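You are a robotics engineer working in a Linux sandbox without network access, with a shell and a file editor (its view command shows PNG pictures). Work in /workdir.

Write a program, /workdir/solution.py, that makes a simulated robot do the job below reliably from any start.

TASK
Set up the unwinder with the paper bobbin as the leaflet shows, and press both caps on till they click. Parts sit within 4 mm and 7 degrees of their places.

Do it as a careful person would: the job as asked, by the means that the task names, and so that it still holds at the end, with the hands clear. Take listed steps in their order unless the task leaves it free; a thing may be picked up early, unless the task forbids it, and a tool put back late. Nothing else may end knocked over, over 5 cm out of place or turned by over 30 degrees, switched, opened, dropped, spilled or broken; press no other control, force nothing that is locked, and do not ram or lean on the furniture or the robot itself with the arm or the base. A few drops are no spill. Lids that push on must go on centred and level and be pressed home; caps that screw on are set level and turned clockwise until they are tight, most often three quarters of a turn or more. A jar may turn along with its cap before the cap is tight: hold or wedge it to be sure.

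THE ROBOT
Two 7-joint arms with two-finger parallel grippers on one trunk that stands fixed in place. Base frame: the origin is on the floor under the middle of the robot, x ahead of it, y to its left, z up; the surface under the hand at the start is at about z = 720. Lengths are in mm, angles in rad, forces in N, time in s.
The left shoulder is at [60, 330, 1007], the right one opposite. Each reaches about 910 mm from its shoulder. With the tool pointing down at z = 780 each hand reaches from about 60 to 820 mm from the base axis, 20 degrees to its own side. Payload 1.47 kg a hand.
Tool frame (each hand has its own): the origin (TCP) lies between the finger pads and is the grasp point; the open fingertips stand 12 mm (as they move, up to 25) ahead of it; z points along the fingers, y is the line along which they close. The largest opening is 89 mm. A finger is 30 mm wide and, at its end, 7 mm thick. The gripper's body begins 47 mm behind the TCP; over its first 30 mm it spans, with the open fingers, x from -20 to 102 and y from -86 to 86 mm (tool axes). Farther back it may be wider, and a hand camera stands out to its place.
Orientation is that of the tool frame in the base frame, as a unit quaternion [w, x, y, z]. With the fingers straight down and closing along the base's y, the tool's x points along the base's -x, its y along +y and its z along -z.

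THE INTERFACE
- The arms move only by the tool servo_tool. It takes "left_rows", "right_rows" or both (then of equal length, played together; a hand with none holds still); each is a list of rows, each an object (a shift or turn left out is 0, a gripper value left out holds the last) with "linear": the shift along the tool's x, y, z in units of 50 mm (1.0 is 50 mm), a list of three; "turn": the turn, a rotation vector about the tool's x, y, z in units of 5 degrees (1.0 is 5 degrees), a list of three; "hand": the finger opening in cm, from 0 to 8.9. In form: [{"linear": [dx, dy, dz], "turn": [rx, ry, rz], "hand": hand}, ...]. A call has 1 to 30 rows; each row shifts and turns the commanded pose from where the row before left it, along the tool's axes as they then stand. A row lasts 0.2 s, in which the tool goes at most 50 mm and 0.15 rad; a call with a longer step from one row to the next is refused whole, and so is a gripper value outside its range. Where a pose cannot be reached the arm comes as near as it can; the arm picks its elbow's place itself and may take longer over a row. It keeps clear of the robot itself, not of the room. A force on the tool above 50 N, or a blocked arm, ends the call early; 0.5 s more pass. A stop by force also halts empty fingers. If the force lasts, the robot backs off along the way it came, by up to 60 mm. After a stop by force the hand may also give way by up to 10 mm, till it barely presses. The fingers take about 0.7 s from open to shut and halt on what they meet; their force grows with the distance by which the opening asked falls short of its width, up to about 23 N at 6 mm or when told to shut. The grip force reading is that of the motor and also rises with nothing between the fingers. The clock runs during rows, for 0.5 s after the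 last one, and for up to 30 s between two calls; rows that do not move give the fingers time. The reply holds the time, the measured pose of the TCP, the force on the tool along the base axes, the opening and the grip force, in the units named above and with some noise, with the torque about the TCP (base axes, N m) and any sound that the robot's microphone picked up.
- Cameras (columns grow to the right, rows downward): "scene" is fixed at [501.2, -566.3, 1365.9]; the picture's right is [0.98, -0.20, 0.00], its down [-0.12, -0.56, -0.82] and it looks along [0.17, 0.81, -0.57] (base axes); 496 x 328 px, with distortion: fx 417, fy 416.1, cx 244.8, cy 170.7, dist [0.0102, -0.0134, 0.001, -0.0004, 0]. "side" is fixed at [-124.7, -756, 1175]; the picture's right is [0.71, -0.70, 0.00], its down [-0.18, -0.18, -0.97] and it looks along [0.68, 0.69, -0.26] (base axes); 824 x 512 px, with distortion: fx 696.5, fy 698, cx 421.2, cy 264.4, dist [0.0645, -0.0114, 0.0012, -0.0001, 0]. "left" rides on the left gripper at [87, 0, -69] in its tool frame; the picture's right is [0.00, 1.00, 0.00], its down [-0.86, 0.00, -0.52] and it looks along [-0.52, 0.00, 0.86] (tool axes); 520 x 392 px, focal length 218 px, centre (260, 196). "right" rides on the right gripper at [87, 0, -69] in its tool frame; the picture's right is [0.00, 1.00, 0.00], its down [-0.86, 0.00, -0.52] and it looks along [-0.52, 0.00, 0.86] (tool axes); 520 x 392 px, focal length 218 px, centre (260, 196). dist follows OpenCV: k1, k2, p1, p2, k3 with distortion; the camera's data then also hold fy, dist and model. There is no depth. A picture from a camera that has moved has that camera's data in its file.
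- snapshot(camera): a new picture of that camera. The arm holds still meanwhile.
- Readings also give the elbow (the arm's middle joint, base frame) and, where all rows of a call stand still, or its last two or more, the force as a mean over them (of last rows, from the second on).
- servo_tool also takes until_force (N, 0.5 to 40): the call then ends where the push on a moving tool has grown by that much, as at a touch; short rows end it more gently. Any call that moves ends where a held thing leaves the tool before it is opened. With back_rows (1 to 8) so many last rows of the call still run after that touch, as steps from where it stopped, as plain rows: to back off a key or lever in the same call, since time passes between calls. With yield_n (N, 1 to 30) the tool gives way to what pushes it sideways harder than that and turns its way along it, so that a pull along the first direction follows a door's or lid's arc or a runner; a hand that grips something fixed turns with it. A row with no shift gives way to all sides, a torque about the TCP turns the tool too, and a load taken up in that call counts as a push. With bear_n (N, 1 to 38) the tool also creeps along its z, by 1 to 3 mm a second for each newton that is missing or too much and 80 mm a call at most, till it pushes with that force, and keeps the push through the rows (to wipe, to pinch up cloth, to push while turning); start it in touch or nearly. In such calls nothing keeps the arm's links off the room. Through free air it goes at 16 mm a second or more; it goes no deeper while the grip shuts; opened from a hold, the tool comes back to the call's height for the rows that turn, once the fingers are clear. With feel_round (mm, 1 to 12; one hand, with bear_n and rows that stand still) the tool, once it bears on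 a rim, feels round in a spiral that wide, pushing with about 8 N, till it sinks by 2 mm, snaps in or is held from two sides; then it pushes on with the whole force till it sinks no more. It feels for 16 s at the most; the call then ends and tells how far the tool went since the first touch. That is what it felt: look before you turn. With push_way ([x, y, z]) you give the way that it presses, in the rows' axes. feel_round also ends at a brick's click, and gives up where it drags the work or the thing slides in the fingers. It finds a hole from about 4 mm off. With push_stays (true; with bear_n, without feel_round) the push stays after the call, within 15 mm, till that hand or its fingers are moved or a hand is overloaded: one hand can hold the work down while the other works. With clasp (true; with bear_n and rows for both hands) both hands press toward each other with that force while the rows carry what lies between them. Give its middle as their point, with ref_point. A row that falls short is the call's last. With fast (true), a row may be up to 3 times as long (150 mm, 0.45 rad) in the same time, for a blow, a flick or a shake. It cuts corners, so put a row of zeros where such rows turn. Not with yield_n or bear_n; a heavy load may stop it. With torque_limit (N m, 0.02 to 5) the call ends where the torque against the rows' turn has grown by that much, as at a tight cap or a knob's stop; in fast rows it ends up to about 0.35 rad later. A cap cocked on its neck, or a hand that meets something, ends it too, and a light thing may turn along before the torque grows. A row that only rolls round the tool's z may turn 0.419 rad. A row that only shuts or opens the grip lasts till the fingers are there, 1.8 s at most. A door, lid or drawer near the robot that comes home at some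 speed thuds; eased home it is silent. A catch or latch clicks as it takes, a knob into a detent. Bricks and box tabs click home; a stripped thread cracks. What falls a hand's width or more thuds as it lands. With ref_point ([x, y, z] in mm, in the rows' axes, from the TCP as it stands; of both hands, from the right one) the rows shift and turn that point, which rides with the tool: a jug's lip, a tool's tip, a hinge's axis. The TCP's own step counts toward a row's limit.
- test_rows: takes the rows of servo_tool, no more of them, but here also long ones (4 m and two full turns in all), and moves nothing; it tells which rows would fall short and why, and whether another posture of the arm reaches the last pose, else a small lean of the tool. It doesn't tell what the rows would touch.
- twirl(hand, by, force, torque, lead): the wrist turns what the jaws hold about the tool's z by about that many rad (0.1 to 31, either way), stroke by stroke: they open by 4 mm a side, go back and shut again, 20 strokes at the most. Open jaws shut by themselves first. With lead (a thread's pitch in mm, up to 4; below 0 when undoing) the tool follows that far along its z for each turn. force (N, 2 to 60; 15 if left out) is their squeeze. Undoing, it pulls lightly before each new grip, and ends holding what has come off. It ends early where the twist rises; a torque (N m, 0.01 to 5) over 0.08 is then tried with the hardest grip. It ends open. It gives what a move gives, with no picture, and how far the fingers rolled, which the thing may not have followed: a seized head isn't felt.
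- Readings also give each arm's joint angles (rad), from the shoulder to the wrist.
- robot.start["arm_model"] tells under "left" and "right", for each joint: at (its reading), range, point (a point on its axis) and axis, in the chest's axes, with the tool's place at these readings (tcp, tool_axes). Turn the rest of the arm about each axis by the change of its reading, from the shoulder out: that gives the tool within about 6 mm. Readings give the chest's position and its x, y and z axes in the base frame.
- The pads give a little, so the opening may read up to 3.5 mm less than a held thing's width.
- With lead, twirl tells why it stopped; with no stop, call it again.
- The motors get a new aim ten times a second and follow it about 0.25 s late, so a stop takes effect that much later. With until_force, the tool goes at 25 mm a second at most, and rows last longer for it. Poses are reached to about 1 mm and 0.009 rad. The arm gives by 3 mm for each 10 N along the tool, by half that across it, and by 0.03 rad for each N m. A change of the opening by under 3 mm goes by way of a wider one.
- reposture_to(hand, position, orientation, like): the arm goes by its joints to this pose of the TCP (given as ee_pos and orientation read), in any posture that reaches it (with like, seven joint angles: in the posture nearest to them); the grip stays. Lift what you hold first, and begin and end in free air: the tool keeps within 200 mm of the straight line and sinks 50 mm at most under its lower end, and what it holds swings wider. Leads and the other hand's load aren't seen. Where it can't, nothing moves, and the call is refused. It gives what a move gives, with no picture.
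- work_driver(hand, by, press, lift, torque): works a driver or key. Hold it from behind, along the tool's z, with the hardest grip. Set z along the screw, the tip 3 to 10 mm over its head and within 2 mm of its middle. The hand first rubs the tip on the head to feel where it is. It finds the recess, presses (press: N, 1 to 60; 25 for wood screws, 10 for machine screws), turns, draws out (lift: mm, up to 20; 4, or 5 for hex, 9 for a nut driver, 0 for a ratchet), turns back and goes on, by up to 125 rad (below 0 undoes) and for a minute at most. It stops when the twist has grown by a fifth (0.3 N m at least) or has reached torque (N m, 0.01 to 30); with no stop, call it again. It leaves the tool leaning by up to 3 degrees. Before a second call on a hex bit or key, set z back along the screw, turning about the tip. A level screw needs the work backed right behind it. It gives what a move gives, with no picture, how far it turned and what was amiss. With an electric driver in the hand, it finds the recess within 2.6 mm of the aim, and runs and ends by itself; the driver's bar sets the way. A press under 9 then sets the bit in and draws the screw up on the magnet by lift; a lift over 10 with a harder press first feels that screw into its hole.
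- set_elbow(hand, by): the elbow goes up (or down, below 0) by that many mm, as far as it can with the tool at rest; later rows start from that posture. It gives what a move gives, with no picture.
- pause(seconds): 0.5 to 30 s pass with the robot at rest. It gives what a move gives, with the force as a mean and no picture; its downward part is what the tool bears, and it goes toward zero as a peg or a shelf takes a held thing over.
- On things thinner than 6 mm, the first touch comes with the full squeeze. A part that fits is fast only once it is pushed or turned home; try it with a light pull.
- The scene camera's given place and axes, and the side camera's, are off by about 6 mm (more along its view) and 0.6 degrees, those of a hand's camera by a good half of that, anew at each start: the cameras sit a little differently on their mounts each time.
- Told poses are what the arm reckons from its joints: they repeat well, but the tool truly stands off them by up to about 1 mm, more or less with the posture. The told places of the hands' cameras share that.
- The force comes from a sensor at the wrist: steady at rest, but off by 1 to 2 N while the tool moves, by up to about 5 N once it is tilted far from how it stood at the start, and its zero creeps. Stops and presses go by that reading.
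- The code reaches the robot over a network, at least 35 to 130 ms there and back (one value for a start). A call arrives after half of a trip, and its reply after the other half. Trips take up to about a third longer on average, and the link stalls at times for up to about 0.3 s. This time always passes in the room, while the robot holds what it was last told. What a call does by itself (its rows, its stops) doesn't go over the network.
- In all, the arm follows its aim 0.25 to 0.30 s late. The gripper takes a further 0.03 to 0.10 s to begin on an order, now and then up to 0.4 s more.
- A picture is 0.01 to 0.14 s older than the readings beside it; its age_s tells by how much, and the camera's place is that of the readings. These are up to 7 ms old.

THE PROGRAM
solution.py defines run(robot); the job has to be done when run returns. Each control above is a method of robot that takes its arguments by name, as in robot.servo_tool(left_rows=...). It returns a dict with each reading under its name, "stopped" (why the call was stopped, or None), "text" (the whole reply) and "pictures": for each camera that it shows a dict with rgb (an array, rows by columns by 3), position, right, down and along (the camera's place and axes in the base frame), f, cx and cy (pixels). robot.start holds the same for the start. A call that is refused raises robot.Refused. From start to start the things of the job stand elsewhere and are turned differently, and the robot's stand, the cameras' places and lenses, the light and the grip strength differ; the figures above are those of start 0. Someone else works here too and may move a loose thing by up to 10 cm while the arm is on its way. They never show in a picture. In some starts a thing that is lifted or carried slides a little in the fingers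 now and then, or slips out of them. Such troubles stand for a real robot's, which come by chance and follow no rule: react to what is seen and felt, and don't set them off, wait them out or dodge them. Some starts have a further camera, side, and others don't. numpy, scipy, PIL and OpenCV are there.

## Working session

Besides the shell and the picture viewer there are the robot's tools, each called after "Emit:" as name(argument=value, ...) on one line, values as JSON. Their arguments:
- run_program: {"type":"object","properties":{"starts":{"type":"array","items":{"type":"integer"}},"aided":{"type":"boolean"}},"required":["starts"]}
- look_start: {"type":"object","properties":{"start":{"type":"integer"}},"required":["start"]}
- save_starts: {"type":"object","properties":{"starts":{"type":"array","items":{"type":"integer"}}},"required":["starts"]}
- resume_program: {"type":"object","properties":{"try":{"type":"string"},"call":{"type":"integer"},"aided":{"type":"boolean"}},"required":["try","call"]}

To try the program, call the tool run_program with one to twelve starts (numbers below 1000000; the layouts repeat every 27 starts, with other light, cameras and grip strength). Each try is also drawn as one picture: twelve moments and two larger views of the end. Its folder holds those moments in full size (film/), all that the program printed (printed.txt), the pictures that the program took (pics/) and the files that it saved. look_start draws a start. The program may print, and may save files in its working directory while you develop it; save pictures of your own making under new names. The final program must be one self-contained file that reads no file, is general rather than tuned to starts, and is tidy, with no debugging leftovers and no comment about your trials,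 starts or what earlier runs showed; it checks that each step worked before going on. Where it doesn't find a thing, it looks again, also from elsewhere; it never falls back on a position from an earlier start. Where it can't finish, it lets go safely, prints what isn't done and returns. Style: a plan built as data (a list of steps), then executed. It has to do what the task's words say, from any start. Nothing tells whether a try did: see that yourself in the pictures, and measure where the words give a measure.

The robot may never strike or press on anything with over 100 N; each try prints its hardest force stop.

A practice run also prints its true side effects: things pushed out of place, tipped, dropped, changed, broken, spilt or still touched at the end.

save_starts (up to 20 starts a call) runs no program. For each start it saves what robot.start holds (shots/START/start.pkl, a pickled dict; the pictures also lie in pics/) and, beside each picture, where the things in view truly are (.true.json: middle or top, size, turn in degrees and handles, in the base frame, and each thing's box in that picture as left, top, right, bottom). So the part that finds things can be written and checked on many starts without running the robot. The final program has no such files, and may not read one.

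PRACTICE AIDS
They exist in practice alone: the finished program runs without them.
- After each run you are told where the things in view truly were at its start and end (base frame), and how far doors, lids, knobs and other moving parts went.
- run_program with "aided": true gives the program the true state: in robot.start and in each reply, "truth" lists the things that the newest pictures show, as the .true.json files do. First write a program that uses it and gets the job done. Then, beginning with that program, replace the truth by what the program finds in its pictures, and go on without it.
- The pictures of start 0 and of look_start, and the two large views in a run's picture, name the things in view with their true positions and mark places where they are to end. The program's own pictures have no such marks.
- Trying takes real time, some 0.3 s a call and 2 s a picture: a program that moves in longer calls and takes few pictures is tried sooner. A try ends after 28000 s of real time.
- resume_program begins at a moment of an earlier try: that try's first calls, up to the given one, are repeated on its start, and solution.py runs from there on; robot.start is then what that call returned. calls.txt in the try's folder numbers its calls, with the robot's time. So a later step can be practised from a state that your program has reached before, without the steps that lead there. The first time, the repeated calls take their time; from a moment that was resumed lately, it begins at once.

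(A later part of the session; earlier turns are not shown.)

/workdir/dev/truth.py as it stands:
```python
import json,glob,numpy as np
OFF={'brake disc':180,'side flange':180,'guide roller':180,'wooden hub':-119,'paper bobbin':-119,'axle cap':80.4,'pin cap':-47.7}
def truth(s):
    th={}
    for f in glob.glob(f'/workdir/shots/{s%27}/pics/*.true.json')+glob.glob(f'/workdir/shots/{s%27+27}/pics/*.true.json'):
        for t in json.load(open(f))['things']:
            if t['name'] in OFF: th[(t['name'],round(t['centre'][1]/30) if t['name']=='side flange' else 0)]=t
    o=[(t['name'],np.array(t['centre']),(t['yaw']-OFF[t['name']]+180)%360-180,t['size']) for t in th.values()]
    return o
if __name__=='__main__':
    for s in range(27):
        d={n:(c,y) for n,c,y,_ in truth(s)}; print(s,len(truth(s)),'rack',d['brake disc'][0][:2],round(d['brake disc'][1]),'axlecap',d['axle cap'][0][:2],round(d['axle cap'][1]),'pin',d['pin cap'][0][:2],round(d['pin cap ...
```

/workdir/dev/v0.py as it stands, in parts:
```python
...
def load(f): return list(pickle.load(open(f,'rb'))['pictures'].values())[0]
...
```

```bash
cd /workdir && W=170 dev/lg 012_start11
```

```text
  21.2 stand left [705.4 206.4 720.2  -0. ] [ 0.8 -0.7 -1.3] 0.93
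  21.2 wall 484.0
  41.9 stand right [706.5 206.1 720.7  -0.1] [ 0.6 -3.3 -0.3] 0.88
  47.3   cand wooden hub (([618.3, -64.2, 745.8,   6.8]), 0.46)
  47.3   cand paper bobbin (([747.9, -52.9, 778. ,   7.1]), 0.8) (([ 740.6, -107.6,  778. ,   10. ]), 0.26) (([ 641.7, -119.8,  777.9,    5.3]), 0.18)
  47.3   cand axle cap (([ 683. , -137.5,  742.8,   10.4]), 0.67) (([496.2, -71.5, 742.8, -29.5]), 0.12) (([491.2,   6.6, 742.8, -26.1]), 0.11)
  47.3   cand pin cap (([ 617.5, -145.3,  738.3,   11.3]), 0.57) (([747.9, -73.4, 738.3,   9.1]), 0.02) (([771.1, -91.3, 738.3, -37.2]), 0.01)
  54.7   cand brake disc (([683.7, 478.1, 751.7, -20.1]), 0.77) (([494.4, 341.6, 751.7, -40.3]), 0.1)
  54.7   cand side flange (([784.4, 478.3, 787.7, -19.9]), 0.7) (([760.7, 412.5, 787.7, -19.7]), 0.69)
  54.7   cand guide roller (([631.8, 496.9, 739.9, -20. ]), 0.89) (([897.9, 328.1, 739.9,   6.7]), 0.25) (([634.1, 526.6, 739.9,  -0.8]), 0.16)
  60.9   free [684.  477.5 751.4 -20.1] 0.61
  60.9 hover brake disc left 25 25 [684.1 477.5 751.7 -20.1] [ 0.4 -0.6 -0.   0. ] 0.61 true [-0.2  0.5  0.3]
  73.4 in hand [-0.6  0.5  0.4] [0.3 0.  0.7] 0.82 true [-0.6  1.2  0.2]
  81.7 in hand [-0.8  0.5  0.2] [0.3 0.  0.7] 0.86 true [-0.4  1.2 -0.2]
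  86.1 enter [0. 0. 0.] 5 7.62 [ 0.1 -0.1 -0.3]
  94.3 slide brake disc 6 -1.43 [ 1.  -5.  -1.2]
  97.9 seated brake disc [-0.1 -1.  -0.1] [ 0.4  0.  -1.4] 0.73
 104.3   free [761.1 412.2 787.3 -20.1] 0.63
 104.3 hover side flange left 25 25 [761.  412.2 787.6 -20.2] [ 0.3 -0.3 -0.1 -0.4] 0.62 true [ 0.  -0.2 -0.6]
 116.8 in hand [-0.9 -0.1  0. ] [-0.2  0.   0. ] 0.87 true [-0.7 -0.5 -0.8]
 125.1 in hand [-1.2  0.  -0.3] [-0.1  0.   0.1] 0.9 true [-1.  -0.4 -0.5]
 129.4 enter [0. 0. 0.] 5 7.16 [ 0.1 -0.2 -0.9]
 136.1 slide side flange 6 -0.54 [ 1.2 -1.7 -0.2]
 139.1 seated side flange [-0.3 -0.8 -0.1] [-0.1 -0.  -0.3] 0.8
 152.3   free [617.5 -63.8 745.4   7.3] 0.54
 152.3 hover wooden hub right 0 45 [617.5 -64.1 745.7   7.3] [-0.8  0.1 -0.   0.5] 0.52 true [-0.5  0.2  0.3]
 164.8 in hand [0.1 0.4 1. ] [-3.6 -0.  -0.1] 0.85 true [-0.9  0.4 -0.4]
 171.7 in hand [ 0.1 -0.1  4.2] [-4.6  0.   0.1] 0.8 true [-0.3  0.   3.4]
 173.7 not arrived [ 0.1 -0.   1.1] [-0.2 -0.1 -0.3]
 174.8 not arrived [-0.3 -0.2 -1. ] [0.1 0.  0.3]
 177.5 enter [0. 0. 0.] 5 7.21 [-0.2 -0.3 -0.4]
 180.7 slide wooden hub 6 -32.63 [ 2.6  3.4 -1.1]
 182.0 slide wooden hub 9 -31.45 [ 0.9  1.6 -0.6]
 185.8 slide wooden hub 12 -0.48 [-0.5 -0.7  0. ]
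 188.7 seated wooden hub [-0.5 -0.5 -0.2] [-0.1  0.  -0. ] 0.78
 197.6   free [747.4 -53.  776.8   6.8] 0.21
 197.6 hover paper bobbin right 25 35 [747.6 -53.1 777.7   6.7] [-0.3 -0.2 -0.2 -0.4] 0.22 true [-0.6  0.2 -0.7]
 210.8 in hand [-0.4  0.2 -0.2] [ 0.1 -0.  -0.1] 0.77 true [-0.9  0.6 -0.8]
 218.2 in hand [-0.2  0.1 -0. ] [ 0.3 -0.  -0. ] 0.87 true [-1.7 -0.2 -0.3]
 223.4 enter [0. 0. 0.] 5 6.88 [ 0.  -0.7 -2.2]
 226.0 slide paper bobbin 6 -0.62 [-0.1 -0.6 -2.3]
 240.1 push [-0.1 -0.2  0.9]
 242.6 seated paper bobbin [-0.7 -1.5 -0.7] [-0.3 -0.   0. ] 0.7
 254.2   free [785.1 477.9 788.  -20.2] 0.76
 254.2 hover side flange left 25 25 [785.1 477.9 787.8 -20.2] [ 0.7 -0.4  0.1 -0.3] 0.75 true [-0.1  0.   0.2]
 265.0    . l [754.1 488.9 870.2] F [ 0.1 -0.5 -1.3] w 0.0 stopped in row 1 (left hand): the held thing left the tool; the commanded pose is now the measured one 
 265.0 TROUBLE it slipped out of the fingers
 272.4   cand side flange (([787.5, 477.3, 787.7, -20.1]), 0.72) (([841. , 462.3, 787.7,  -7.2]), 0.18) (([732.7, 489.4, 779.9,   1.8]), 0.15)
 278.9   free [787.  476.7 788.2 -20.3] 0.71
 278.9 hover side flange left 25 25 [787.1 476.7 787.8 -20.3] [-0.4 -0.6  0.1 -0.2] 0.7 true [-0.2  0.2  0.2]
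 291.7 in hand [-0.2 -0.  -0.1] [-0.1  0.   0.2] 0.82 true [-0.4  0.5 -0.7]
 300.6 in hand [-0.2  0.  -0.1] [-0.2  0.   0.1] 0.9 true [-0.   0.2 -0.5]
 305.2 enter [0. 0. 0.] 5 7.52 [-0.1 -0.4 -1.1]
 307.9 slide side flange 6 0.02 [ 0.  -5.7 -1.4]
 311.3 seated side flange [-0.1 -1.6 -0.1] [-0.5 -0.  -1.3] 0.79
 324.0   free [ 681.7 -135.6  740.1    7.3] 0.61
 324.0 hover axle cap right 0 35 [ 682.1 -136.9  742.8    7.8] [-0.9  0.6  0.  -2.5] 0.48 true [-1.1  0.1 -0.8]
 337.0 in hand [ 0.2  3.3 -2.1] [-1.   0.  -0.2] 0.77 true [-0.5  0.3 -0.4]
 344.5 in hand [ 0.1 -0.6  0.8] [-8.6 -0.  -0. ] 0.65 true [-0.3 -4.1  2.4]
 346.6 not arrived [-0.1  0.   1.1] [ 0.3 -0.  -0.1]
 350.3 enter [0. 0. 0.] 5 6.47 [ 1.3 -1.7 -2. ]
 352.6 snap axle cap 8 1.24 [-0.7 -1.8 -1.4] False
 354.9 snap axle cap 14 1.4 [-0.4 -2.4 -1.2] False
 357.7 snap axle cap 20 2.68 [ 0.  -2.2 -0.9] False
 361.7    . r [697.7 114.9 837.3] F [-1.4 -3.7 -0.5] w 28.7 FELT e row's line, as far along as the tool got heard: snap
 361.7 snap axle cap 28 7.44 [-1.4 -3.7 -0.5] True
 365.6 seated axle cap [-0.1 -0.  -0.5] [ 1.9 -0.   2.2] 0.7
 378.5   free [632.4 496.4 740.2 -20.1] 0.88
 378.5 hover guide roller left 0 35 [632.4 496.5 739.9 -20.1] [ 0.6 -0.4  0.  -0.1] 0.86 true [-0.2 -0.7  0.1]
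 391.0 in hand [ 0.3 -0.   0.3] [-0.5  0.   0. ] 0.82 true [ 0.5 -0.7  0.6]
 400.3 in hand [0.4 0.2 0.1] [ 0.1  0.  -0. ] 0.91 true [ 0.4 -0.2 -0.5]
 404.9 enter [0. 0. 0.] 5 7.4 [ 0.1 -0.3 -0.9]
 406.5 slide guide roller 6 -60.81 [ 0.9  0.  -1.4]
 413.0 slide guide roller 9 -0.53 [ 0.  -1.  -0.7]
 415.8 seated guide roller [-0.1 -0.9 -0.3] [-0.6 -0.  -0.4] 0.92
 427.2   free [ 616.5 -142.7  736.4    6.2] 0.56
 427.2 hover pin cap right 0 25 [ 616.7 -143.9  738.3    6.2] [-0.8  1.5 -0.  -5.1] 0.61 true [ 0.3 -0.1 -0.3]
 439.9 in hand [ 0.2  4.6 -3.6] [-0.9  0.  -0.1] 0.76 true [ 0.2 -0.3 -0.3]
 447.6 in hand [ 0.1 -0.6  0.7] [-1.  0.  0.] 0.73 true [-0.5 -4.8  3.7]
 451.8 enter [0. 0. 0.] 5 4.74 [-0.5 -3.6  0.5]
 453.6 snap pin cap 8 -5.42 [ 0.2 -1.7 -0.3] False
 455.9 snap pin cap 14 -5.5 [-0.1 -2.1 -0.7] False
 458.9 snap pin cap 20 -5.19 [-0.2 -1.9 -0.2] False
 464.3 snap pin cap 28 7.09 [  2.8 -20.   -3.8] False
 464.3 TROUBLE it does not click
```

```bash
cd /workdir && ls runs/012_start7 | head -30 | tr '\n' ' '; for d in runs/01[012]*; do echo "== $d"; grep -B3 'left the tool' $d/log.txt | sed 's/ j \[[^]]*\]//; s/the held thing left the tool; the commanded pose is now the measured one/LEFT/' | cut -c1-190; done
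```

```text
calls.txt film film.png log.txt pics printed.txt solution.py v001.pkl v002.pkl v003.pkl v004.pkl v005.pkl v006.pkl v007.pkl v008.pkl v009.pkl v010.pkl v011.pkl v012.pkl v013.pkl v014.pkl v015.pkl v016.pkl v017.pkl v018.pkl v019.pkl v020.pkl v021.pkl v022.pkl v023.pkl == runs/010_start1
== runs/011_start14
== runs/011_start2
 183.4    . r [771.4 -59.  818.1] F [0.4 0.3 0.6] w 44.0  
 183.4 gripped 44.0 44 [-0.1  0.1  0.1]
 185.1    . r [771.1 -59.2 838.3] F [ 0.7  0.1 -1.6] w 44.0  
 187.4    . r [771.1 -58.6 993.8] F [0.2 0.  1.7] w 0.0 stopped in row 8 (right hand): LEFT 
== runs/011_start25
== runs/011_start4
== runs/012_start0
 247.8    . r [ 621.8 -193.7  815.3] F [ 0.4 -0.3 -0.2] w 63.6  
 249.6    . r [ 621.7 -193.4  815.4] F [ 0.5 -0.4 -0.5] w 43.9  
 251.3    . r [ 621.3 -193.   830.6] F [ 0.4 -0.3 -2.5] w 43.9  
 254.6    . r [ 621.8 -193.5 1010.7] F [ 0.5 -0.4 -0.4] w 0.0 stopped in row 13 (right hand): LEFT heard: thud
== runs/012_start11
 261.1    . l [755.1 489.1 858.1] F [ 0.  -0.2 -0.3] w 29.6  
 262.7    . l [755.  489.2 856.9] F [ 0.  -0.1 -0.4] w 8.8  
 264.3    . l [754.7 489.2 872.6] F [ 0.1 -0.3 -0.7] w 0.0  
 265.0    . l [754.1 488.9 870.2] F [ 0.1 -0.5 -1.3] w 0.0 stopped in row 1 (left hand): LEFT 
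== runs/012_start13
 260.3    . l [716.3 316.8 856.9] F [ 0.7 -1.1  0.1] w 29.2  
 261.5    . l [716.3 316.8 856.9] F [ 0.7 -1.1  0.3] w 8.8  
 263.1    . l [716.4 317.2 872. ] F [ 0.7 -0.9 -0.8] w 8.8  
 265.1    . l [717.5 317.9 956.3] F [ 1.  -1.2  1.1] w 0.0 stopped in row 7 (left hand): LEFT 
== runs/012_start17
== runs/012_start2
  78.4    . l [677.1 390.8 976.6] F [-0.8 -0.7  0.8] w 8.7  
  78.4    view 14
  78.4 in hand [1.  0.2 1.3] [-0.4  0.   0.3] 0.84 true [ 0.8 -0.4  0.5]
  84.3    . l [689.   10.7 889.1] F [ 0.1 -0.8  0.7] w 0.0 stopped in row 22 (left hand): LEFT heard: thud
--
 346.7    . l [740.2 317.7 835.3] F [-0.8 -1.   1.4] w 28.5  
 348.0    . l [740.1 317.7 835.3] F [-0.9 -1.1  1.4] w 8.7  
 349.7    . l [740.4 318.  850.8] F [-0.5 -0.9  0.5] w 8.7  
 351.8    . l [739.7 318.1 931. ] F [-0.6 -0.7  1.2] w 0.0 stopped in row 8 (left hand): LEFT 
== runs/012_start21
== runs/012_start23
== runs/012_start24
  74.5    . l [618.  249.8 978.5] F [-0.6  1.2 -0.6] w 8.8  
  74.5    view 14
  74.5 in hand [0.5 0.  0.5] [ 0.3 -0.   0.1] 0.62 true [ 0.5  0.5 -0.2]
  79.1    . l [688.1 -41.3 893.3] F [-0.6  1.8 -1.4] w 0.0 stopped in row 18 (left hand): LEFT heard: thud
== runs/012_start3
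== runs/012_start5
== runs/012_start7
 167.5    . r [630.4 -82.7 763.3] F [-0.2 -0.3  0.3] w 48.0  
 169.2    . r [630.4 -82.7 763.2] F [-0.3 -0.3  0.3] w 35.3  
 170.8    . r [629.7 -82.8 777.6] F [0.1 0.4 0.3] w 35.3  
 173.0    . r [630.2 -83.3 869.9] F [-0.2 -0.4 -0.6] w 0.0 stopped in row 8 (right hand): LEFT 
== runs/012_start8
```

```bash
cd /workdir && for d in runs/01[012]*; do echo "== $d"; grep -E 'in hand|hover' $d/log.txt | awk '/hover/{name=$3" "$4} /in hand/{print name": "$0}' | python3 -c "
import sys,re
import numpy as np
for l in sys.stdin:
    v=[np.array(list(map(float,x.split()))) for x in re.findall(r'\[([^]]*)\]',l)]
    if np.abs(v[0]).max()>1.9 or np.abs(v[2]).max()>1.9 or np.abs(v[1]).max()>4: print(l.rstrip())
"; done
```

```text
== runs/010_start1
== runs/011_start14
brake disc:   67.1 in hand [2.2 0.1 1. ] [0.3 0.  0.3] 0.95 8.9 true [ 0.8  0.7 -0.7]
brake disc:   73.5 in hand [2.6 0.1 1.4] [0.4 0.  0.4] 1.0 8.9 true [ 1.2  0.3 -0.7]
side flange:  103.7 in hand [2.6 0.1 2.4] [ 0.2 -0.  -0. ] 1.0 9.2 true [ 0.3  0.1 -0.3]
side flange:  110.1 in hand [ 2.5 -0.   2.4] [ 0.1 -0.   0.2] 1.0 8.9 true [1.6 0.9 0.2]
paper bobbin:  182.6 in hand [-0.8  0.1  3.1] [ 0.1  0.  -0.4] 0.83 44.0 true [-2.4  0.9  1.3]
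paper bobbin:  188.2 in hand [-1.   0.2  2.9] [ 0.1  0.  -0.4] 0.95 44.0 true [-2.9 -0.   0.8]
side flange:  234.5 in hand [0.1 0.  3.9] [-0. -0. -0.] 0.98 8.9 true [-1.5  0.3  0.5]
side flange:  241.5 in hand [ 0.1 -0.2  3.8] [-0.1 -0.   0.3] 0.99 8.9 true [-1.3  1.   1.6]
axle cap:  271.5 in hand [ 0.  -0.7  2.9] [-3.1 -0.  -0. ] 1.0 29.2 true [ 0.2  1.2 -0.5]
axle cap:  277.5 in hand [ 0.3 -0.5  2.3] [-1.9 -0.   0.4] 0.66 29.2 true [-0.1  1.5  0.1]
== runs/011_start2
side flange:  108.9 in hand [ 0.1 -0.   2.2] [ 0.   0.  -0.1] 0.89 9.3 true [-0.7 -0.1 -0.3]
side flange:  115.8 in hand [0.1 0.1 2.3] [ 0.1  0.  -0. ] 0.99 8.7 true [-0.5  0.   0.4]
== runs/011_start25
side flange:  103.0 in hand [-0.7  0.1  2.6] [-0.1 -0.  -0. ] 1.0 9.1 true [-2.3 -0.2  0.4]
side flange:  109.5 in hand [-0.8 -0.   2.5] [-0.1 -0.   0.1] 1.0 8.7 true [-1.6 -0.6  0.6]
wooden hub:  148.7 in hand [ 0.1 -0.3  0.9] [-0.3  0.  -0.3] 0.82 35.3 true [-0.9  2.2  0.7]
wooden hub:  153.4 in hand [ 0.  -0.3  1. ] [-0.1 -0.  -0.3] 0.83 35.3 true [-0.9  2.6  0.4]
paper bobbin:  192.8 in hand [0.1 0.1 2.1] [ 0.1  0.  -0.3] 0.83 44.1 true [-1.4  1.5  1. ]
side flange:  236.9 in hand [-0.7 -0.1  2.7] [-0.1  0.  -0.2] 0.95 8.7 true [-1.1 -0.9  1. ]
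side flange:  244.0 in hand [-0.4 -0.2  2.9] [-0.   0.   0.1] 0.96 8.7 true [-1.9 -0.1  1.2]
== runs/011_start4
side flange:  103.3 in hand [ 0.1 -0.   2.1] [0.1 0.  0.2] 0.91 8.8 true [-0.1 -0.2  1. ]
side flange:  109.5 in hand [ 0.5 -0.   2.1] [-0.1  0.   0.1] 0.98 8.8 true [-0.6 -0.3  0.1]
paper bobbin:  178.8 in hand [0.3 0.  3.1] [0.2 0.  0.3] 0.8 44.0 true [-1.5  1.1  0.9]
paper bobbin:  183.7 in hand [ 0.9 -0.1  3.6] [-0.   0.   0.1] 0.82 44.0 true [-1.9  0.4  1.2]
axle cap:  264.0 in hand [ 0.  -0.9  3.4] [-2.5  0.  -0.8] 0.98 30.4 true [-0.3  1.4  0.2]
axle cap:  268.9 in hand [ 0.1 -0.7  3. ] [-2.5 -0.  -0. ] 0.85 30.4 true [-0.4  1.8  1. ]
pin cap:  342.9 in hand [-0.  -0.5  3.8] [0.3 0.  0.1] 1.0 20.4 true [-0.2  1.1  1.4]
pin cap:  348.4 in hand [ 0.  -0.4  3.9] [ 0.3 -0.  -0.2] 0.79 20.4 true [-0.3  1.4  2.1]
== runs/012_start0
wooden hub:  203.2 in hand [ 0.2  1.4 -7.5] [-3.3  0.   0.1] 0.92 true [ 0.  -0.2 -7.2]
== runs/012_start11
wooden hub:  171.7 in hand [ 0.1 -0.1  4.2] [-4.6  0.   0.1] 0.8 true [-0.3  0.   3.4]
axle cap:  337.0 in hand [ 0.2  3.3 -2.1] [-1.   0.  -0.2] 0.77 true [-0.5  0.3 -0.4]
axle cap:  344.5 in hand [ 0.1 -0.6  0.8] [-8.6 -0.  -0. ] 0.65 true [-0.3 -4.1  2.4]
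pin cap:  439.9 in hand [ 0.2  4.6 -3.6] [-0.9  0.  -0.1] 0.76 true [ 0.2 -0.3 -0.3]
pin cap:  447.6 in hand [ 0.1 -0.6  0.7] [-1.  0.  0.] 0.73 true [-0.5 -4.8  3.7]
== runs/012_start13
axle cap:  343.5 in hand [ 0.   1.  -0.7] [ 0.8 -0.  -0.1] 0.58 true [ 0.2 -2.9  0.6]
pin cap:  429.8 in hand [-0.1  2.2 -1.3] [-9.2  0.   0.2] 0.78 true [ 0.4  0.2 -0.2]
pin cap:  437.4 in hand [ 0.1 -0.4  0.8] [1.5 0.  0.1] 0.74 true [-0.2 -2.5  2. ]
== runs/012_start17
side flange:  115.2 in hand [-3.9  0.2 -3.7] [0.  0.  0.1] 0.81 true [-3.9  1.4 -3.4]
wooden hub:  161.9 in hand [-0.1  2.5 -4.7] [-0.1  0.  -0. ] 0.83 true [-0.7  0.9 -3.4]
axle cap:  307.1 in hand [ 0.1  3.7 -3. ] [-1.4 -0.  -0. ] 0.85 true [-0.1 -0.2  0.1]
axle cap:  314.5 in hand [-0.   0.1  0.1] [-0.2  0.   0. ] 0.59 true [-0.1 -4.5  2.2]
pin cap:  402.3 in hand [ 0.2  3.5 -3.5] [-0.9  0.  -0. ] 0.74 true [ 0.  -0.8 -0.8]
pin cap:  410.1 in hand [ 0.2 -0.1 -0.1] [-1.3  0.  -0. ] 0.73 true [-0.3 -5.1  2.8]
== runs/012_start2
paper bobbin:  477.8 in hand [-3.1  0.  -3.5] [-0.1 -0.   0.5] 0.66 true [-3.6  0.6 -3.1]
axle cap:  578.7 in hand [ 0.4  3.5 -2.2] [-1.2  0.  -0.2] 0.83 true [-0.3  0.2  0.2]
axle cap:  585.9 in hand [-0.  -0.2  0.3] [-2.3 -0.  -0.1] 0.72 true [-0.3 -2.9  1.7]
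pin cap:  677.4 in hand [ 0.1  1.3 -0.7] [-14.7  -0.    0. ] 0.81 true [-0.1 -0.2 -0.5]
== runs/012_start21
paper bobbin:  218.8 in hand [-7.5 -0.4 -9. ] [ 0.1 -0.  -0. ] 0.73 true [-7.9 -1.1 -9.3]
side flange:  277.3 in hand [-3.4 -0.1 -2.9] [-0.   0.  -0.2] 0.89 true [-3.5 -0.2 -2.9]
axle cap:  312.0 in hand [-0.   2.4 -1.4] [-1.5  0.  -0. ] 0.84 true [ 0.9 -0.4 -0.4]
axle cap:  318.9 in hand [ 0.   0.5 -0.3] [-2.1 -0.  -0.1] 0.65 true [-0.3 -3.3  0.9]
pin cap:  406.9 in hand [ 0.   0.8 -0.3] [-9.1  0.  -0.1] 0.81 true [ 0.6 -1.4  0.1]
pin cap:  413.9 in hand [ 0.1  1.1 -0.7] [ 1.3 -0.   0. ] 0.79 true [-0.2 -2.  -0.3]
== runs/012_start23
== runs/012_start24
== runs/012_start3
axle cap:  308.5 in hand [ 0.   3.5 -3.1] [-1.   0.   0.1] 0.75 true [ 0.1  0.4 -0.4]
axle cap:  316.3 in hand [ 0.1  0.6 -0.5] [-0.7 -0.  -0. ] 0.68 true [ 0.3 -3.4  2.7]
== runs/012_start5
paper bobbin:  224.8 in hand [-0.9 -0.   0.4] [0.1 0.  0.1] 0.89 true [-2.2 -0.4 -0.6]
axle cap:  319.1 in hand [-0.   1.9 -2.7] [-2.1 -0.   0. ] 0.72 true [-0.  -1.7 -0.3]
axle cap:  326.6 in hand [-0.1  0.5 -0.3] [-1.7  0.   0.1] 0.61 true [-1.  -3.6  1.9]
pin cap:  417.8 in hand [ 0.1  0.9 -0.4] [-12.1  -0.    0.1] 0.75 true [ 0.5 -1.  -0.3]
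pin cap:  425.3 in hand [ 0.1 -0.4  0.2] [-1.8  0.   0.1] 0.76 true [-1.  -2.   0.2]
== runs/012_start7
brake disc:   84.9 in hand [-1.5  0.1 -2. ] [-0.1  0.   0. ] 0.85 true [-1.9  0.1 -2.5]
side flange:  123.7 in hand [-1.3  0.1 -1.8] [ 0.1 -0.   0.1] 0.83 true [-2.  -0.1 -2.4]
pin cap:  457.0 in hand [-0.1  2.8 -1.1] [-7.2  0.   0.1] 0.8 true [-0.1  0.3 -0.3]
pin cap:  464.5 in hand [-0.  -0.7  0.5] [-1.1  0.   0.1] 0.8 true [-0.2 -2.9  1.2]
== runs/012_start8
brake disc:   74.3 in hand [-0.6 -0.4 -0.1] [ 0.1  0.  -0.4] 0.8 true [ 0.  -2.   0.6]
axle cap:  315.5 in hand [ 0.   0.3 -0.2] [-0.5 -0.   0. ] 0.72 true [-0.  -2.4  2.1]
pin cap:  402.4 in hand [ 0.1  2.2 -2. ] [-0.2 -0.   0. ] 0.74 true [ 0.2 -0.4  0.1]
pin cap:  409.6 in hand [ 0.1  0.2 -0.1] [-0.9 -0.  -0. ] 0.75 true [-0.7 -2.9  1.8]Traceback (most recent call last):
  File "<string>", line 6, in <module>
    if np.abs(v[0]).max()>1.9 or np.abs(v[2]).max()>1.9 or np.abs(v[1]).max()>4: print(l.rstrip())
                                        ~^^^
IndexError: list index out of range
```

```bash
cd /workdir && cat dev/lib.py dev/show.py; ls runs/012_start24/pics | head -50 | tr '\n' ' '; cat runs/012_start7/printed.txt; tail -5 runs/012_start7/calls.txt | cut -c1-300
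```

```text
import glob,pickle,time,sys
sys.path.insert(0,'/workdir/dev')
exec(''.join(open(f).read() for f in sorted(glob.glob('/workdir/src/*.py'))))
def note(*a): pass
from truth import truth
from PIL import Image
np.set_printoptions(precision=2,suppress=True,linewidth=170)
def pose_of(st,h):
    T=shift(*st[h+'_ee_pos']); T[:3,:3]=Rotation.from_quat(st[h+'_orientation'],scalar_first=True).as_matrix(); return T
def oldview(f,mount=MOUNT):
    d=pickle.load(open(f,'rb')); h,p=list(d['pictures'].items())[0]
    v=View(p,pose_of(d['state'],h),d['state'][h+'_gripper_width'],mount); v.rgb=p['rgb']; return v
def overlay(v,items,sc=3,im=None):
    if im is None: im=cv2.resize(v.rgb,None,fx=sc,fy=sc,interpolation=cv2.INTER_CUBIC)
    for solid,pose in items:
        seen=inverse(v.camera)@pose
        for p in v.project(carry(seen,outline_points(v,solid,seen,3)[0])):
            cv2.circle(im,tuple(np.clip(((p+.5)*sc-.5)*16,-1e5,1e5).astype(int)),14,(255,0,255),-1,cv2.LINE_AA,4)
    return im
PARTS={p.name:p for p in (DISC,FLANGE,HUB,BOBBIN,AXLE_CAP,ROLLER,PIN_CAP)}

def view(run,n):
    d=pickle.load(open(sorted(glob.glob(f'/workdir/runs/{run}*'))[0]+'/v%03d.pkl'%n,'rb'))
    v=View(d['pic'],d['tool'],d['width'],d['mount'],d['tc']); v.rgb=d['pic']['rgb']; v.d=d; return v
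import sys,pickle,numpy as np
from PIL import Image
# show.py out scale cols files...
out,sc,cols=sys.argv[1],float(sys.argv[2]),int(sys.argv[3])
ims=[]
for f in sys.argv[4:]:
    rot=f.endswith('@'); f=f.rstrip('@')
    if f.endswith('.pkl'):
        d=pickle.load(open(f,'rb')); p=list(d['pictures'].values())[0] if 'pictures' in d else d
        im=Image.fromarray(p['rgb'])
    else: im=Image.open(f).convert('RGB')
    if rot: im=im.rotate(180)
    ims.append(im.resize((int(im.width*sc),int(im.height*sc)),Image.BICUBIC))
w=max(i.width for i in ims);h=max(i.height for i in ims)
W=Image.new('RGB',(w*cols,h*((len(ims)+cols-1)//cols)))
for i,im in enumerate(ims): W.paste(im,(i%cols*w,i//cols*h))
W.save(out)
000_left.json 000_left.png 000_right.json 000_right.png 000_scene.json 000_scene.png 000_side.json 000_side.png 006_left.json 006_left.png 011_left.json 011_left.png 013_left.json 013_left.png 016_left.json 016_left.png 018_left.json 018_left.png 027_right.json 027_right.png 029_right.json 029_right.png 031_right.json 031_right.png 034_right.json 034_right.png 039_right.json 039_right.png 045_left.json 045_left.png 049_left.json 049_left.png 051_left.json 051_left.png 061_left.json 061_left.png 070_left.json 070_left.png 074_left.json 074_left.png 077_left.json 077_left.png 081_left.json 081_left.png 083_left.json 083_left.png 088_left.json 088_left.png 092_left.json 092_left.png wooden hub: it slipped out of the fingers
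266 480.2 s servo_tool
267 480.3 s snapshot
268 482.4 s servo_tool
269 485.9 s reposture_to
270 487.8 s servo_tool
```

View /workdir/runs/012_start24/film.png

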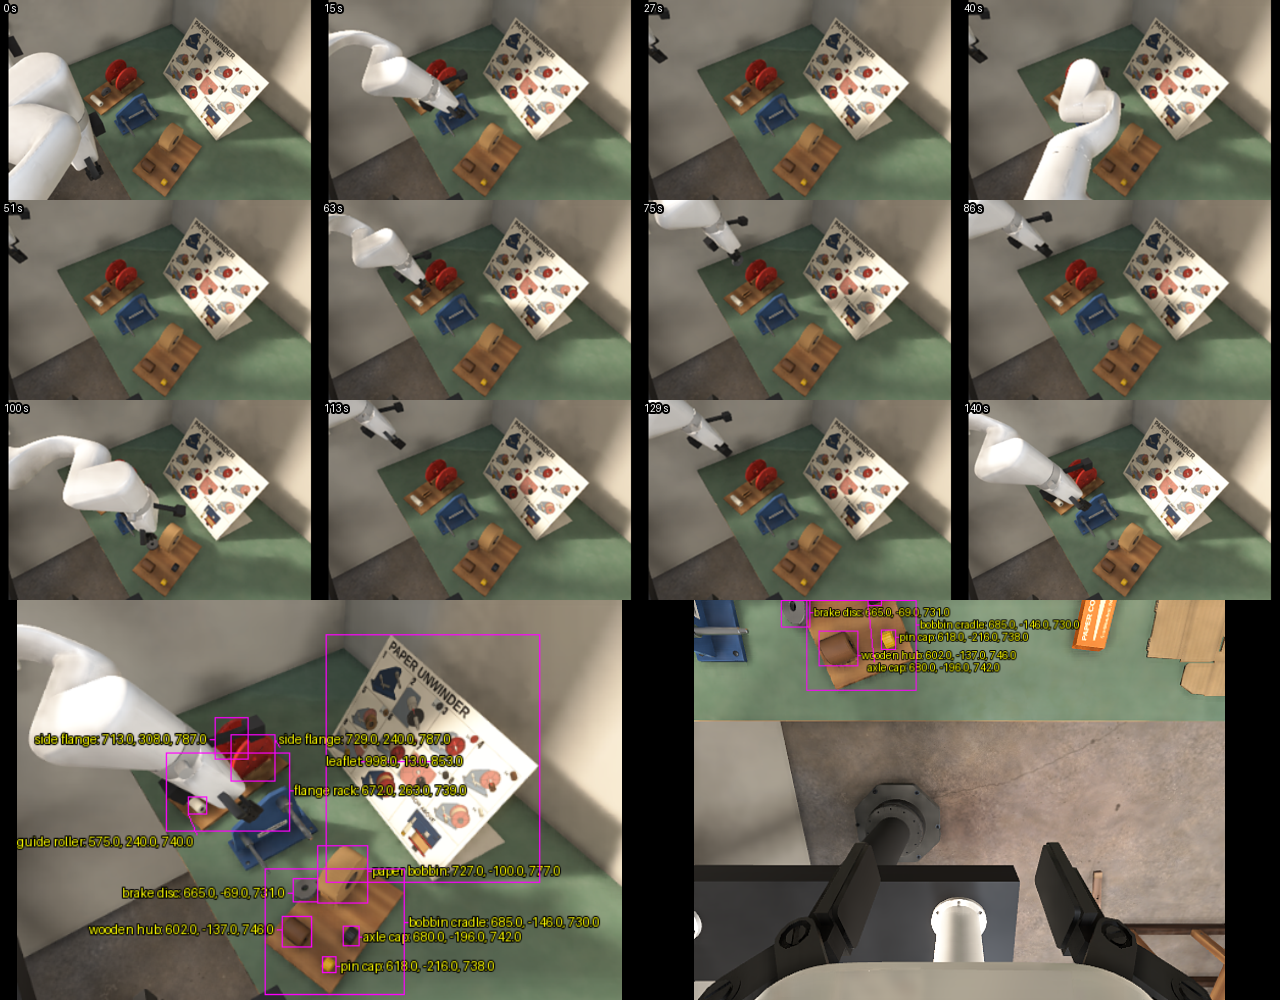

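```bash
cd /workdir && grep -E 'view|hover|in hand' runs/012_start11/log.txt | awk '{printf "%s ", $0; if ($2!="view") print ""}' | sed 's/  */ /g' | cut -c1-110 | tail -12; python3 dev/show.py m1.png 1.3 2 runs/012_start11/pics/045_left.png runs/012_start11/pics/039_right.png $(ls runs/012_start11/pics/*right.png | tail -4)
```

```text
 272.4 view 34 277.1 view 35 278.9 view 36 278.9 hover side flange left 25 25 [787.1 476.7 787.8 -20.3] [-0.4 
 291.7 view 37 291.7 in hand [-0.2 -0. -0.1] [-0.1 0. 0.2] 0.82 true [-0.4 0.5 -0.7] 
 300.6 view 38 300.6 in hand [-0.2 0. -0.1] [-0.2 0. 0.1] 0.9 true [-0. 0.2 -0.5] 
 311.3 view 39 322.3 view 40 324.0 view 41 324.0 hover axle cap right 0 35 [ 682.1 -136.9 742.8 7.8] [-0.9 0.6
 337.0 view 42 337.0 in hand [ 0.2 3.3 -2.1] [-1. 0. -0.2] 0.77 true [-0.5 0.3 -0.4] 
 344.5 view 43 344.5 in hand [ 0.1 -0.6 0.8] [-8.6 -0. -0. ] 0.65 true [-0.3 -4.1 2.4] 
 365.6 view 44 376.8 view 45 378.5 view 46 378.5 hover guide roller left 0 35 [632.4 496.5 739.9 -20.1] [ 0.6 
 391.0 view 47 391.0 in hand [ 0.3 -0. 0.3] [-0.5 0. 0. ] 0.82 true [ 0.5 -0.7 0.6] 
 400.3 view 48 400.3 in hand [0.4 0.2 0.1] [ 0.1 0. -0. ] 0.91 true [ 0.4 -0.2 -0.5] 
 415.8 view 49 425.5 view 50 427.2 view 51 427.2 hover pin cap right 0 25 [ 616.7 -143.9 738.3 6.2] [-0.8 1.5 
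 439.9 view 52 439.9 in hand [ 0.2 4.6 -3.6] [-0.9 0. -0.1] 0.76 true [ 0.2 -0.3 -0.3] 
 447.6 view 53 447.6 in hand [ 0.1 -0.6 0.7] [-1. 0. 0.] 0.73 true [-0.5 -4.8 3.7] 
```

View /workdir/m1.png

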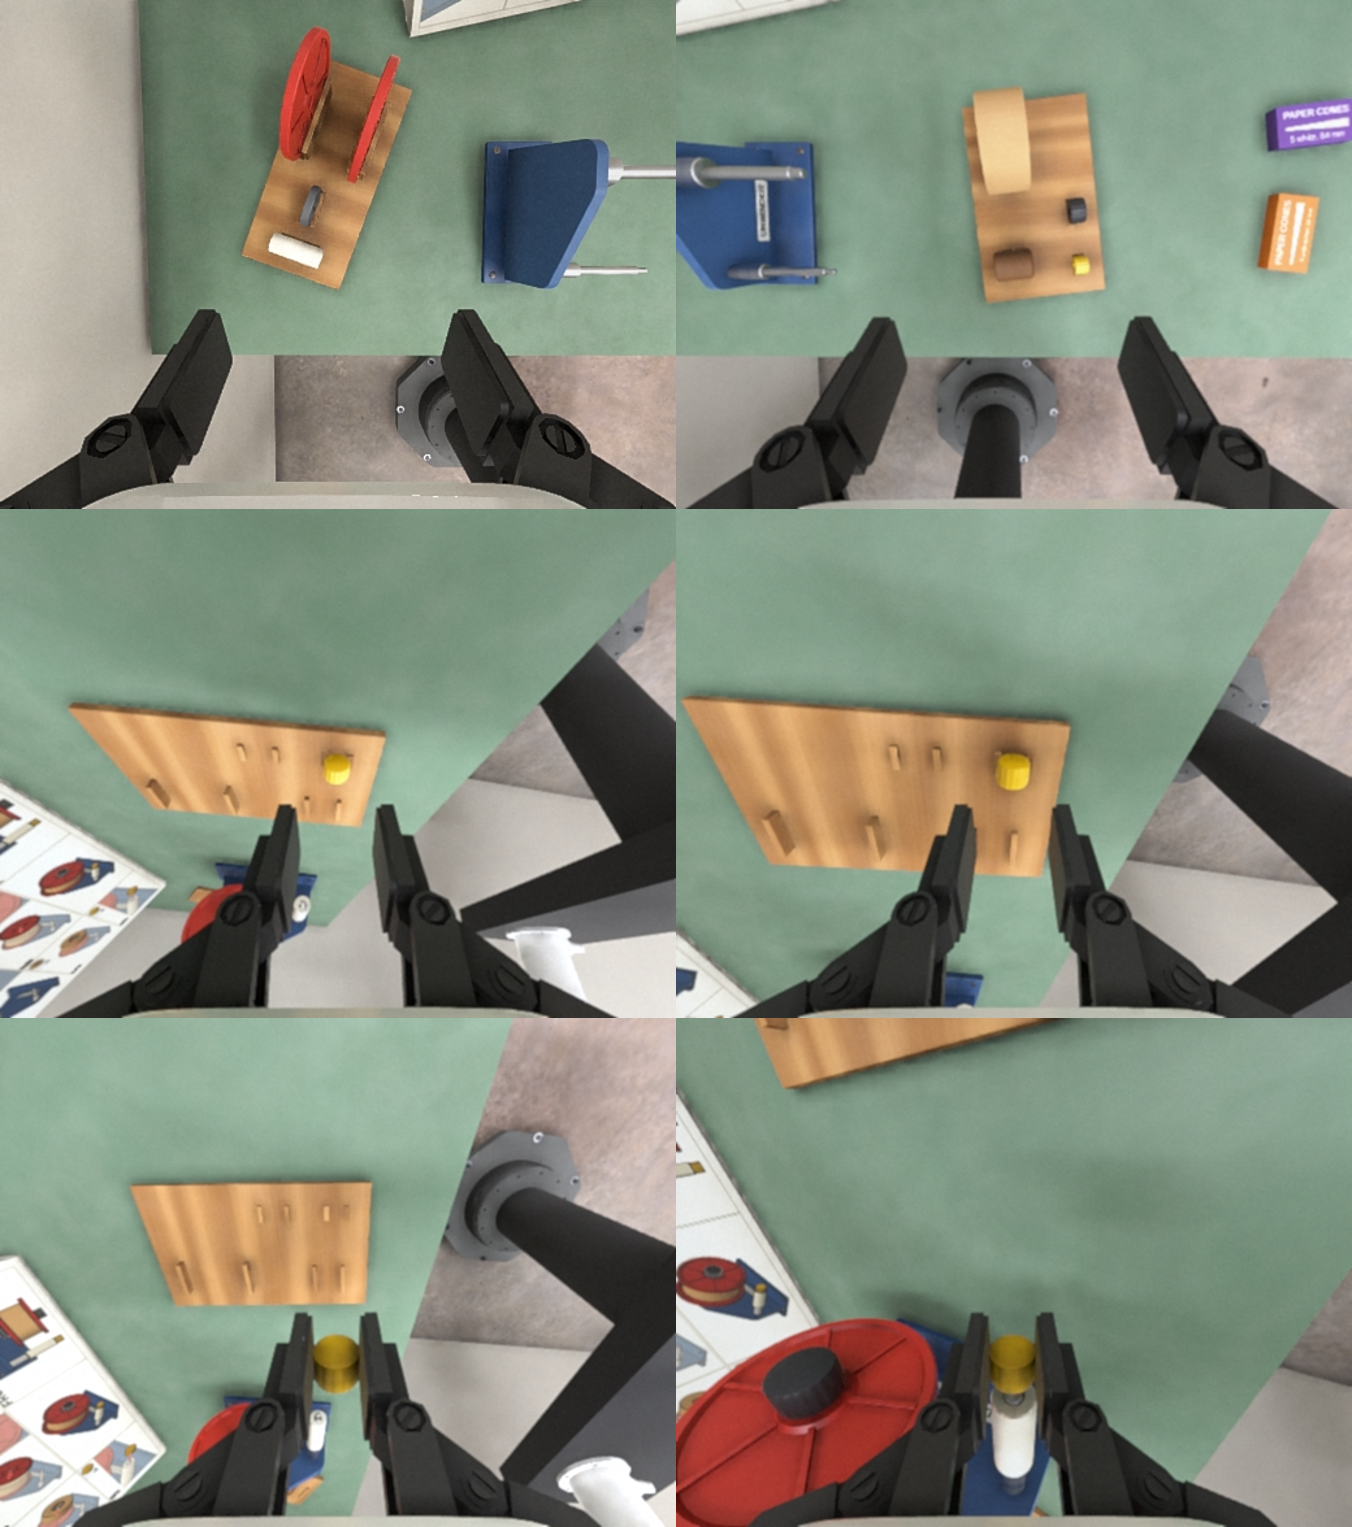

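```bash
cd /workdir && cp -r src src_012 && python3 - <<'E'
import pickle,json
d=pickle.load(open('runs/012_start24/v016.pkl','rb'))
t=d['truth']; t=t['things'] if isinstance(t,dict) else t
for x in t: print(json.dumps(x)[:330])
E
cat runs/012_start23/log.txt | sed 's/array//g' | awk '$1>78' | cut -c1-260
```

```text
{"name": "brake disc", "centre": [665.0, -69.0, 731.0], "size": [47.0, 47.0, 9.0], "yaw": 81.0, "tilt": 162, "foot_top_z": [717.0, 745.0]}
{"name": "side flange", "centre": [713.0, 308.0, 787.0], "size": [118.0, 118.0, 9.0], "yaw": -160.0, "tilt": 90, "foot_top_z": [728.0, 846.0]}
{"name": "wooden hub", "centre": [602.0, -137.0, 746.0], "size": [35.0, 35.0, 45.0], "yaw": -96.0, "tilt": 90, "foot_top_z": [728.0, 763.0]}
{"name": "paper bobbin", "centre": [727.0, -100.0, 777.0], "size": [98.0, 98.0, 44.0], "yaw": -96.0, "tilt": 90, "foot_top_z": [728.0, 826.0]}
{"name": "side flange", "centre": [729.0, 240.0, 787.0], "size": [118.0, 118.0, 9.0], "yaw": -160.0, "tilt": 90, "foot_top_z": [728.0, 846.0]}
{"name": "guide roller", "centre": [575.0, 240.0, 740.0], "size": [24.0, 24.0, 62.0], "yaw": -164.0, "tilt": 90, "foot_top_z": [728.0, 752.0]}
{"name": "axle cap", "centre": [680.0, -196.0, 742.0], "size": [29.0, 29.0, 18.0], "yaw": 99.0, "tilt": 90, "foot_top_z": [728.0, 757.0]}
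{"name": "pin cap", "centre": [618.0, -216.0, 738.0], "size": [20.0, 20.0, 16.0], "yaw": -29.0, "tilt": 90, "foot_top_z": [728.0, 748.0]}
{"name": "flange rack", "centre": [672.0, 263.0, 739.0], "size": [130.0, 260.0, 38.0], "yaw": -77.0, "tilt": 0, "foot_top_z": [720.0, 758.0]}
  80.9    . l [ 550.5  299.6 1060.2] F [-1.1 -0.3 -0.6] w 88.8 j [ 0.  -0.3  0.   2.3 -0.   0.7  0.1]  
  82.1    . l [ 550.1  299.9 1060.2] F [-1.3 -0.1 -0.7] w 88.8 j [ 0.  -0.3  0.   2.3 -0.   0.7  0.1]  
  82.1    view 19
  82.1 refused it found no way there; nothing moved
  84.3    . l [ 624.6  192.1 1003.1] F [-20.7  14.5  12.8] w 86.8 j [ 0.1  0.   0.2  2.1 -0.2  0.5  0.4]  
  84.3 not arrived [-20.7  30.5  23.1] [ 1.9 -0.7 -0.3]
  85.2    . l [ 624.9  192.  1003.1] F [-22.7  12.9  12.5] w 86.5 j [ 0.1  0.   0.2  2.1 -0.2  0.5  0.4]  
  85.2 not arrived [-20.4  30.4  23.1] [ 2.  -0.9 -0.4]
  86.6    . l [624.7 190.8 951.7] F [-23.   13.2  17.4] w 86.5 j [ 0.1  0.1  0.2  2.2 -0.3  0.3  0.5]  
  86.6 not arrived [-20.6  29.2  25.9] [ 2.3 -1.1 -0.3]
  87.6    . l [634.5 177.3 930.6] F [-36.7  20.6  18.8] w 86.1 j [ 0.1  0.2  0.2  2.1 -0.4  0.3  0.6]  
  87.6 not arrived [-10.8  15.7   4.8] [ 1.4 -0.3 -0.4]
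  88.4    . l [634.4 177.7 930.6] F [-36.1  20.7  18.8] w 86.1 j [ 0.1  0.2  0.2  2.1 -0.4  0.3  0.6]  
  88.4 not arrived [-10.9  16.1   4.8] [ 1.7 -0.3 -0.5]
  89.2    . l [634.4 177.7 930.3] F [-35.8  20.8  18.3] w 86.1 j [ 0.1  0.2  0.2  2.1 -0.4  0.3  0.6]  
  89.2 not arrived [-10.9  16.1   4.5] [ 1.7 -0.3 -0.5]
  89.2    view 20
  90.6    . l [618.2 173.3 906.5] F [-12.4   4.8  -9.3] w 87.5 j [ 0.3  0.2 -0.1  2.2 -1.1  0.2  1.3] stopped in row 4 (right hand): the arm was blocked (hand on the other arm); the commanded pose is now the measured one 
```

```bash
cd /workdir && W=200 dev/lg 012_start3 283 345
```

```text
 283.7    . l [647.1  -8.8 950.5] F [ 0.4  0.3 -0.1] w 14.9  
 283.7    view 36
 283.7 seated side flange [-0.2 -0.6 -0.2] [-0.  -0.  -0.9] 0.76
 285.5    . l [646.9  -9.2 980.1] F [ 0.2  0.1 -0.5] w 14.9  
 287.6    . l [ 400.5  307.  1060.3] F [ 0.1  0.1 -0.4] w 14.9  
 289.4    . l [ 400.2  306.5 1060.3] F [ 0.1  0.  -0.4] w 88.8  
 291.8    . r [ 737.5 -376.   979.9] F [ 0.3 -0.3 -0.4] w 88.8  
 293.6    . r [ 736.9 -375.7  849.1] F [ 0.1 -0.5 -0.3] w 42.0  
 293.6    view 37
 295.3    . r [ 739.5 -313.   830.9] F [ 0.  -0.1 -0.5] w 42.0  
 295.3    view 38
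 295.3   free [ 750.3 -300.8  740.3    6.5] 0.59
 295.3 hover axle cap right 8 25 [ 750.  -302.   742.8    5.7] [ 0.4 -1.4  0.  -3.4] 0.52 true [-0.   0.  -0.8]
 297.0    . r [ 742.5 -313.1  805.5] F [0.1 0.4 0. ] w 42.0  
 300.8    . r [ 748.4 -311.7  760.7] F [-0.3  0.  -0.4] w 42.0  
 302.0    . r [ 748.4 -311.8  760.8] F [-0.2  0.  -0.6] w 42.0  
 303.7    . r [ 748.4 -311.9  760.7] F [-0.4 -0.1 -0.6] w 29.5  
 305.3    . r [ 748.4 -311.8  776.3] F [-0.2  0.5 -0.6] w 29.5  
 308.5    . r [ 748.3 -312.2  948.4] F [-0.4  0.1 -0.4] w 29.5  
 308.5    view 39
 308.5 in hand [ 0.   3.5 -3.1] [-1.   0.   0.1] 0.75 true [ 0.1  0.4 -0.4]
 313.3    . r [696.1 -57.8 870.2] F [-0.4 -0.1 -0.4] w 29.5  
 315.1    . r [695.9 -58.2 845. ] F [ 0.1 -0.1 -0.4] w 29.5  
 316.3    . r [695.9 -58.  845.4] F [ 0.1  0.  -0.5] w 29.5  
 316.3    view 40
 316.3 in hand [ 0.1  0.6 -0.5] [-0.7 -0.  -0. ] 0.68 true [ 0.3 -3.4  2.7]
 318.3    . r [695.7 -55.8 845.1] F [ 0.   0.1 -0.3] w 29.5  
 320.8    . r [696.6 -47.3 845.2] F [ 0.  -3.9  0.4] w 29.5  
 320.8 enter [0. 0. 0.] 5 3.46 [ 0.  -3.9  0.4]
 322.2    . r [696.7 -47.1 845.3] F [-0.7 -7.1  0.2] w 29.5  
 322.2 enter [0. 0. 0.] 9 3.51 [-0.7 -7.1  0.2]
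 324.0    . r [696.3 -47.2 845.1] F [ 0.6 -1.5 -0.3] w 29.5 FELT e row's line, as far along as the tool got 
 324.0 snap axle cap 8 -7.18 [ 0.6 -1.5 -0.3] False
 326.7    . r [696.4 -47.2 845. ] F [ 0.8 -2.1 -0.8] w 29.5 FELT e row's line, as far along as the tool got 
 326.7 snap axle cap 14 -7.17 [ 0.8 -2.1 -0.8] False
 331.3    . r [697.3 -33.5 841.4] F [ -3.3 -15.   -2.5] w 28.8  
 331.3 snap axle cap 20 6.35 [ -3.3 -15.   -2.5] False
 335.1    . r [697.6 -31.4 841.2] F [-14.8 -36.3   4.5] w 28.8  heard: snap
 335.1 snap axle cap 28 8.09 [-14.8 -36.3   4.5] True
 337.4    . r [697.2 -31.8 841.4] F [ 0.   0.1 -0.3] w 36.5  
 339.4    . r [677.4 -27.6 887.7] F [  5.3 -23.5  -9.4] w 36.0  
 339.4 not arrived [  6.5 -29.  -11.6] [ 0.3 -2.5 -0.7]
 341.5    . r [675.9 -27.2 889.6] F [ 0.4 -0.9 -0.4] w 36.5 row 5 (right hand): the arm was blocked (hand on something outside); the commanded pose is now the measured one heard: pop, thud
 341.5 TROUBLE the right arm was row 5 (right hand): the arm was blocked (hand on something outside); the commanded pose is now the measured one
 342.6    . r [676.  -27.5 889.1] F [ 0.6 -2.9 -0.4] w 55.9  
 344.2    . r [658.6 -23.5 926.2] F [ 0.   0.4 -0.2] w 56.4  
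```

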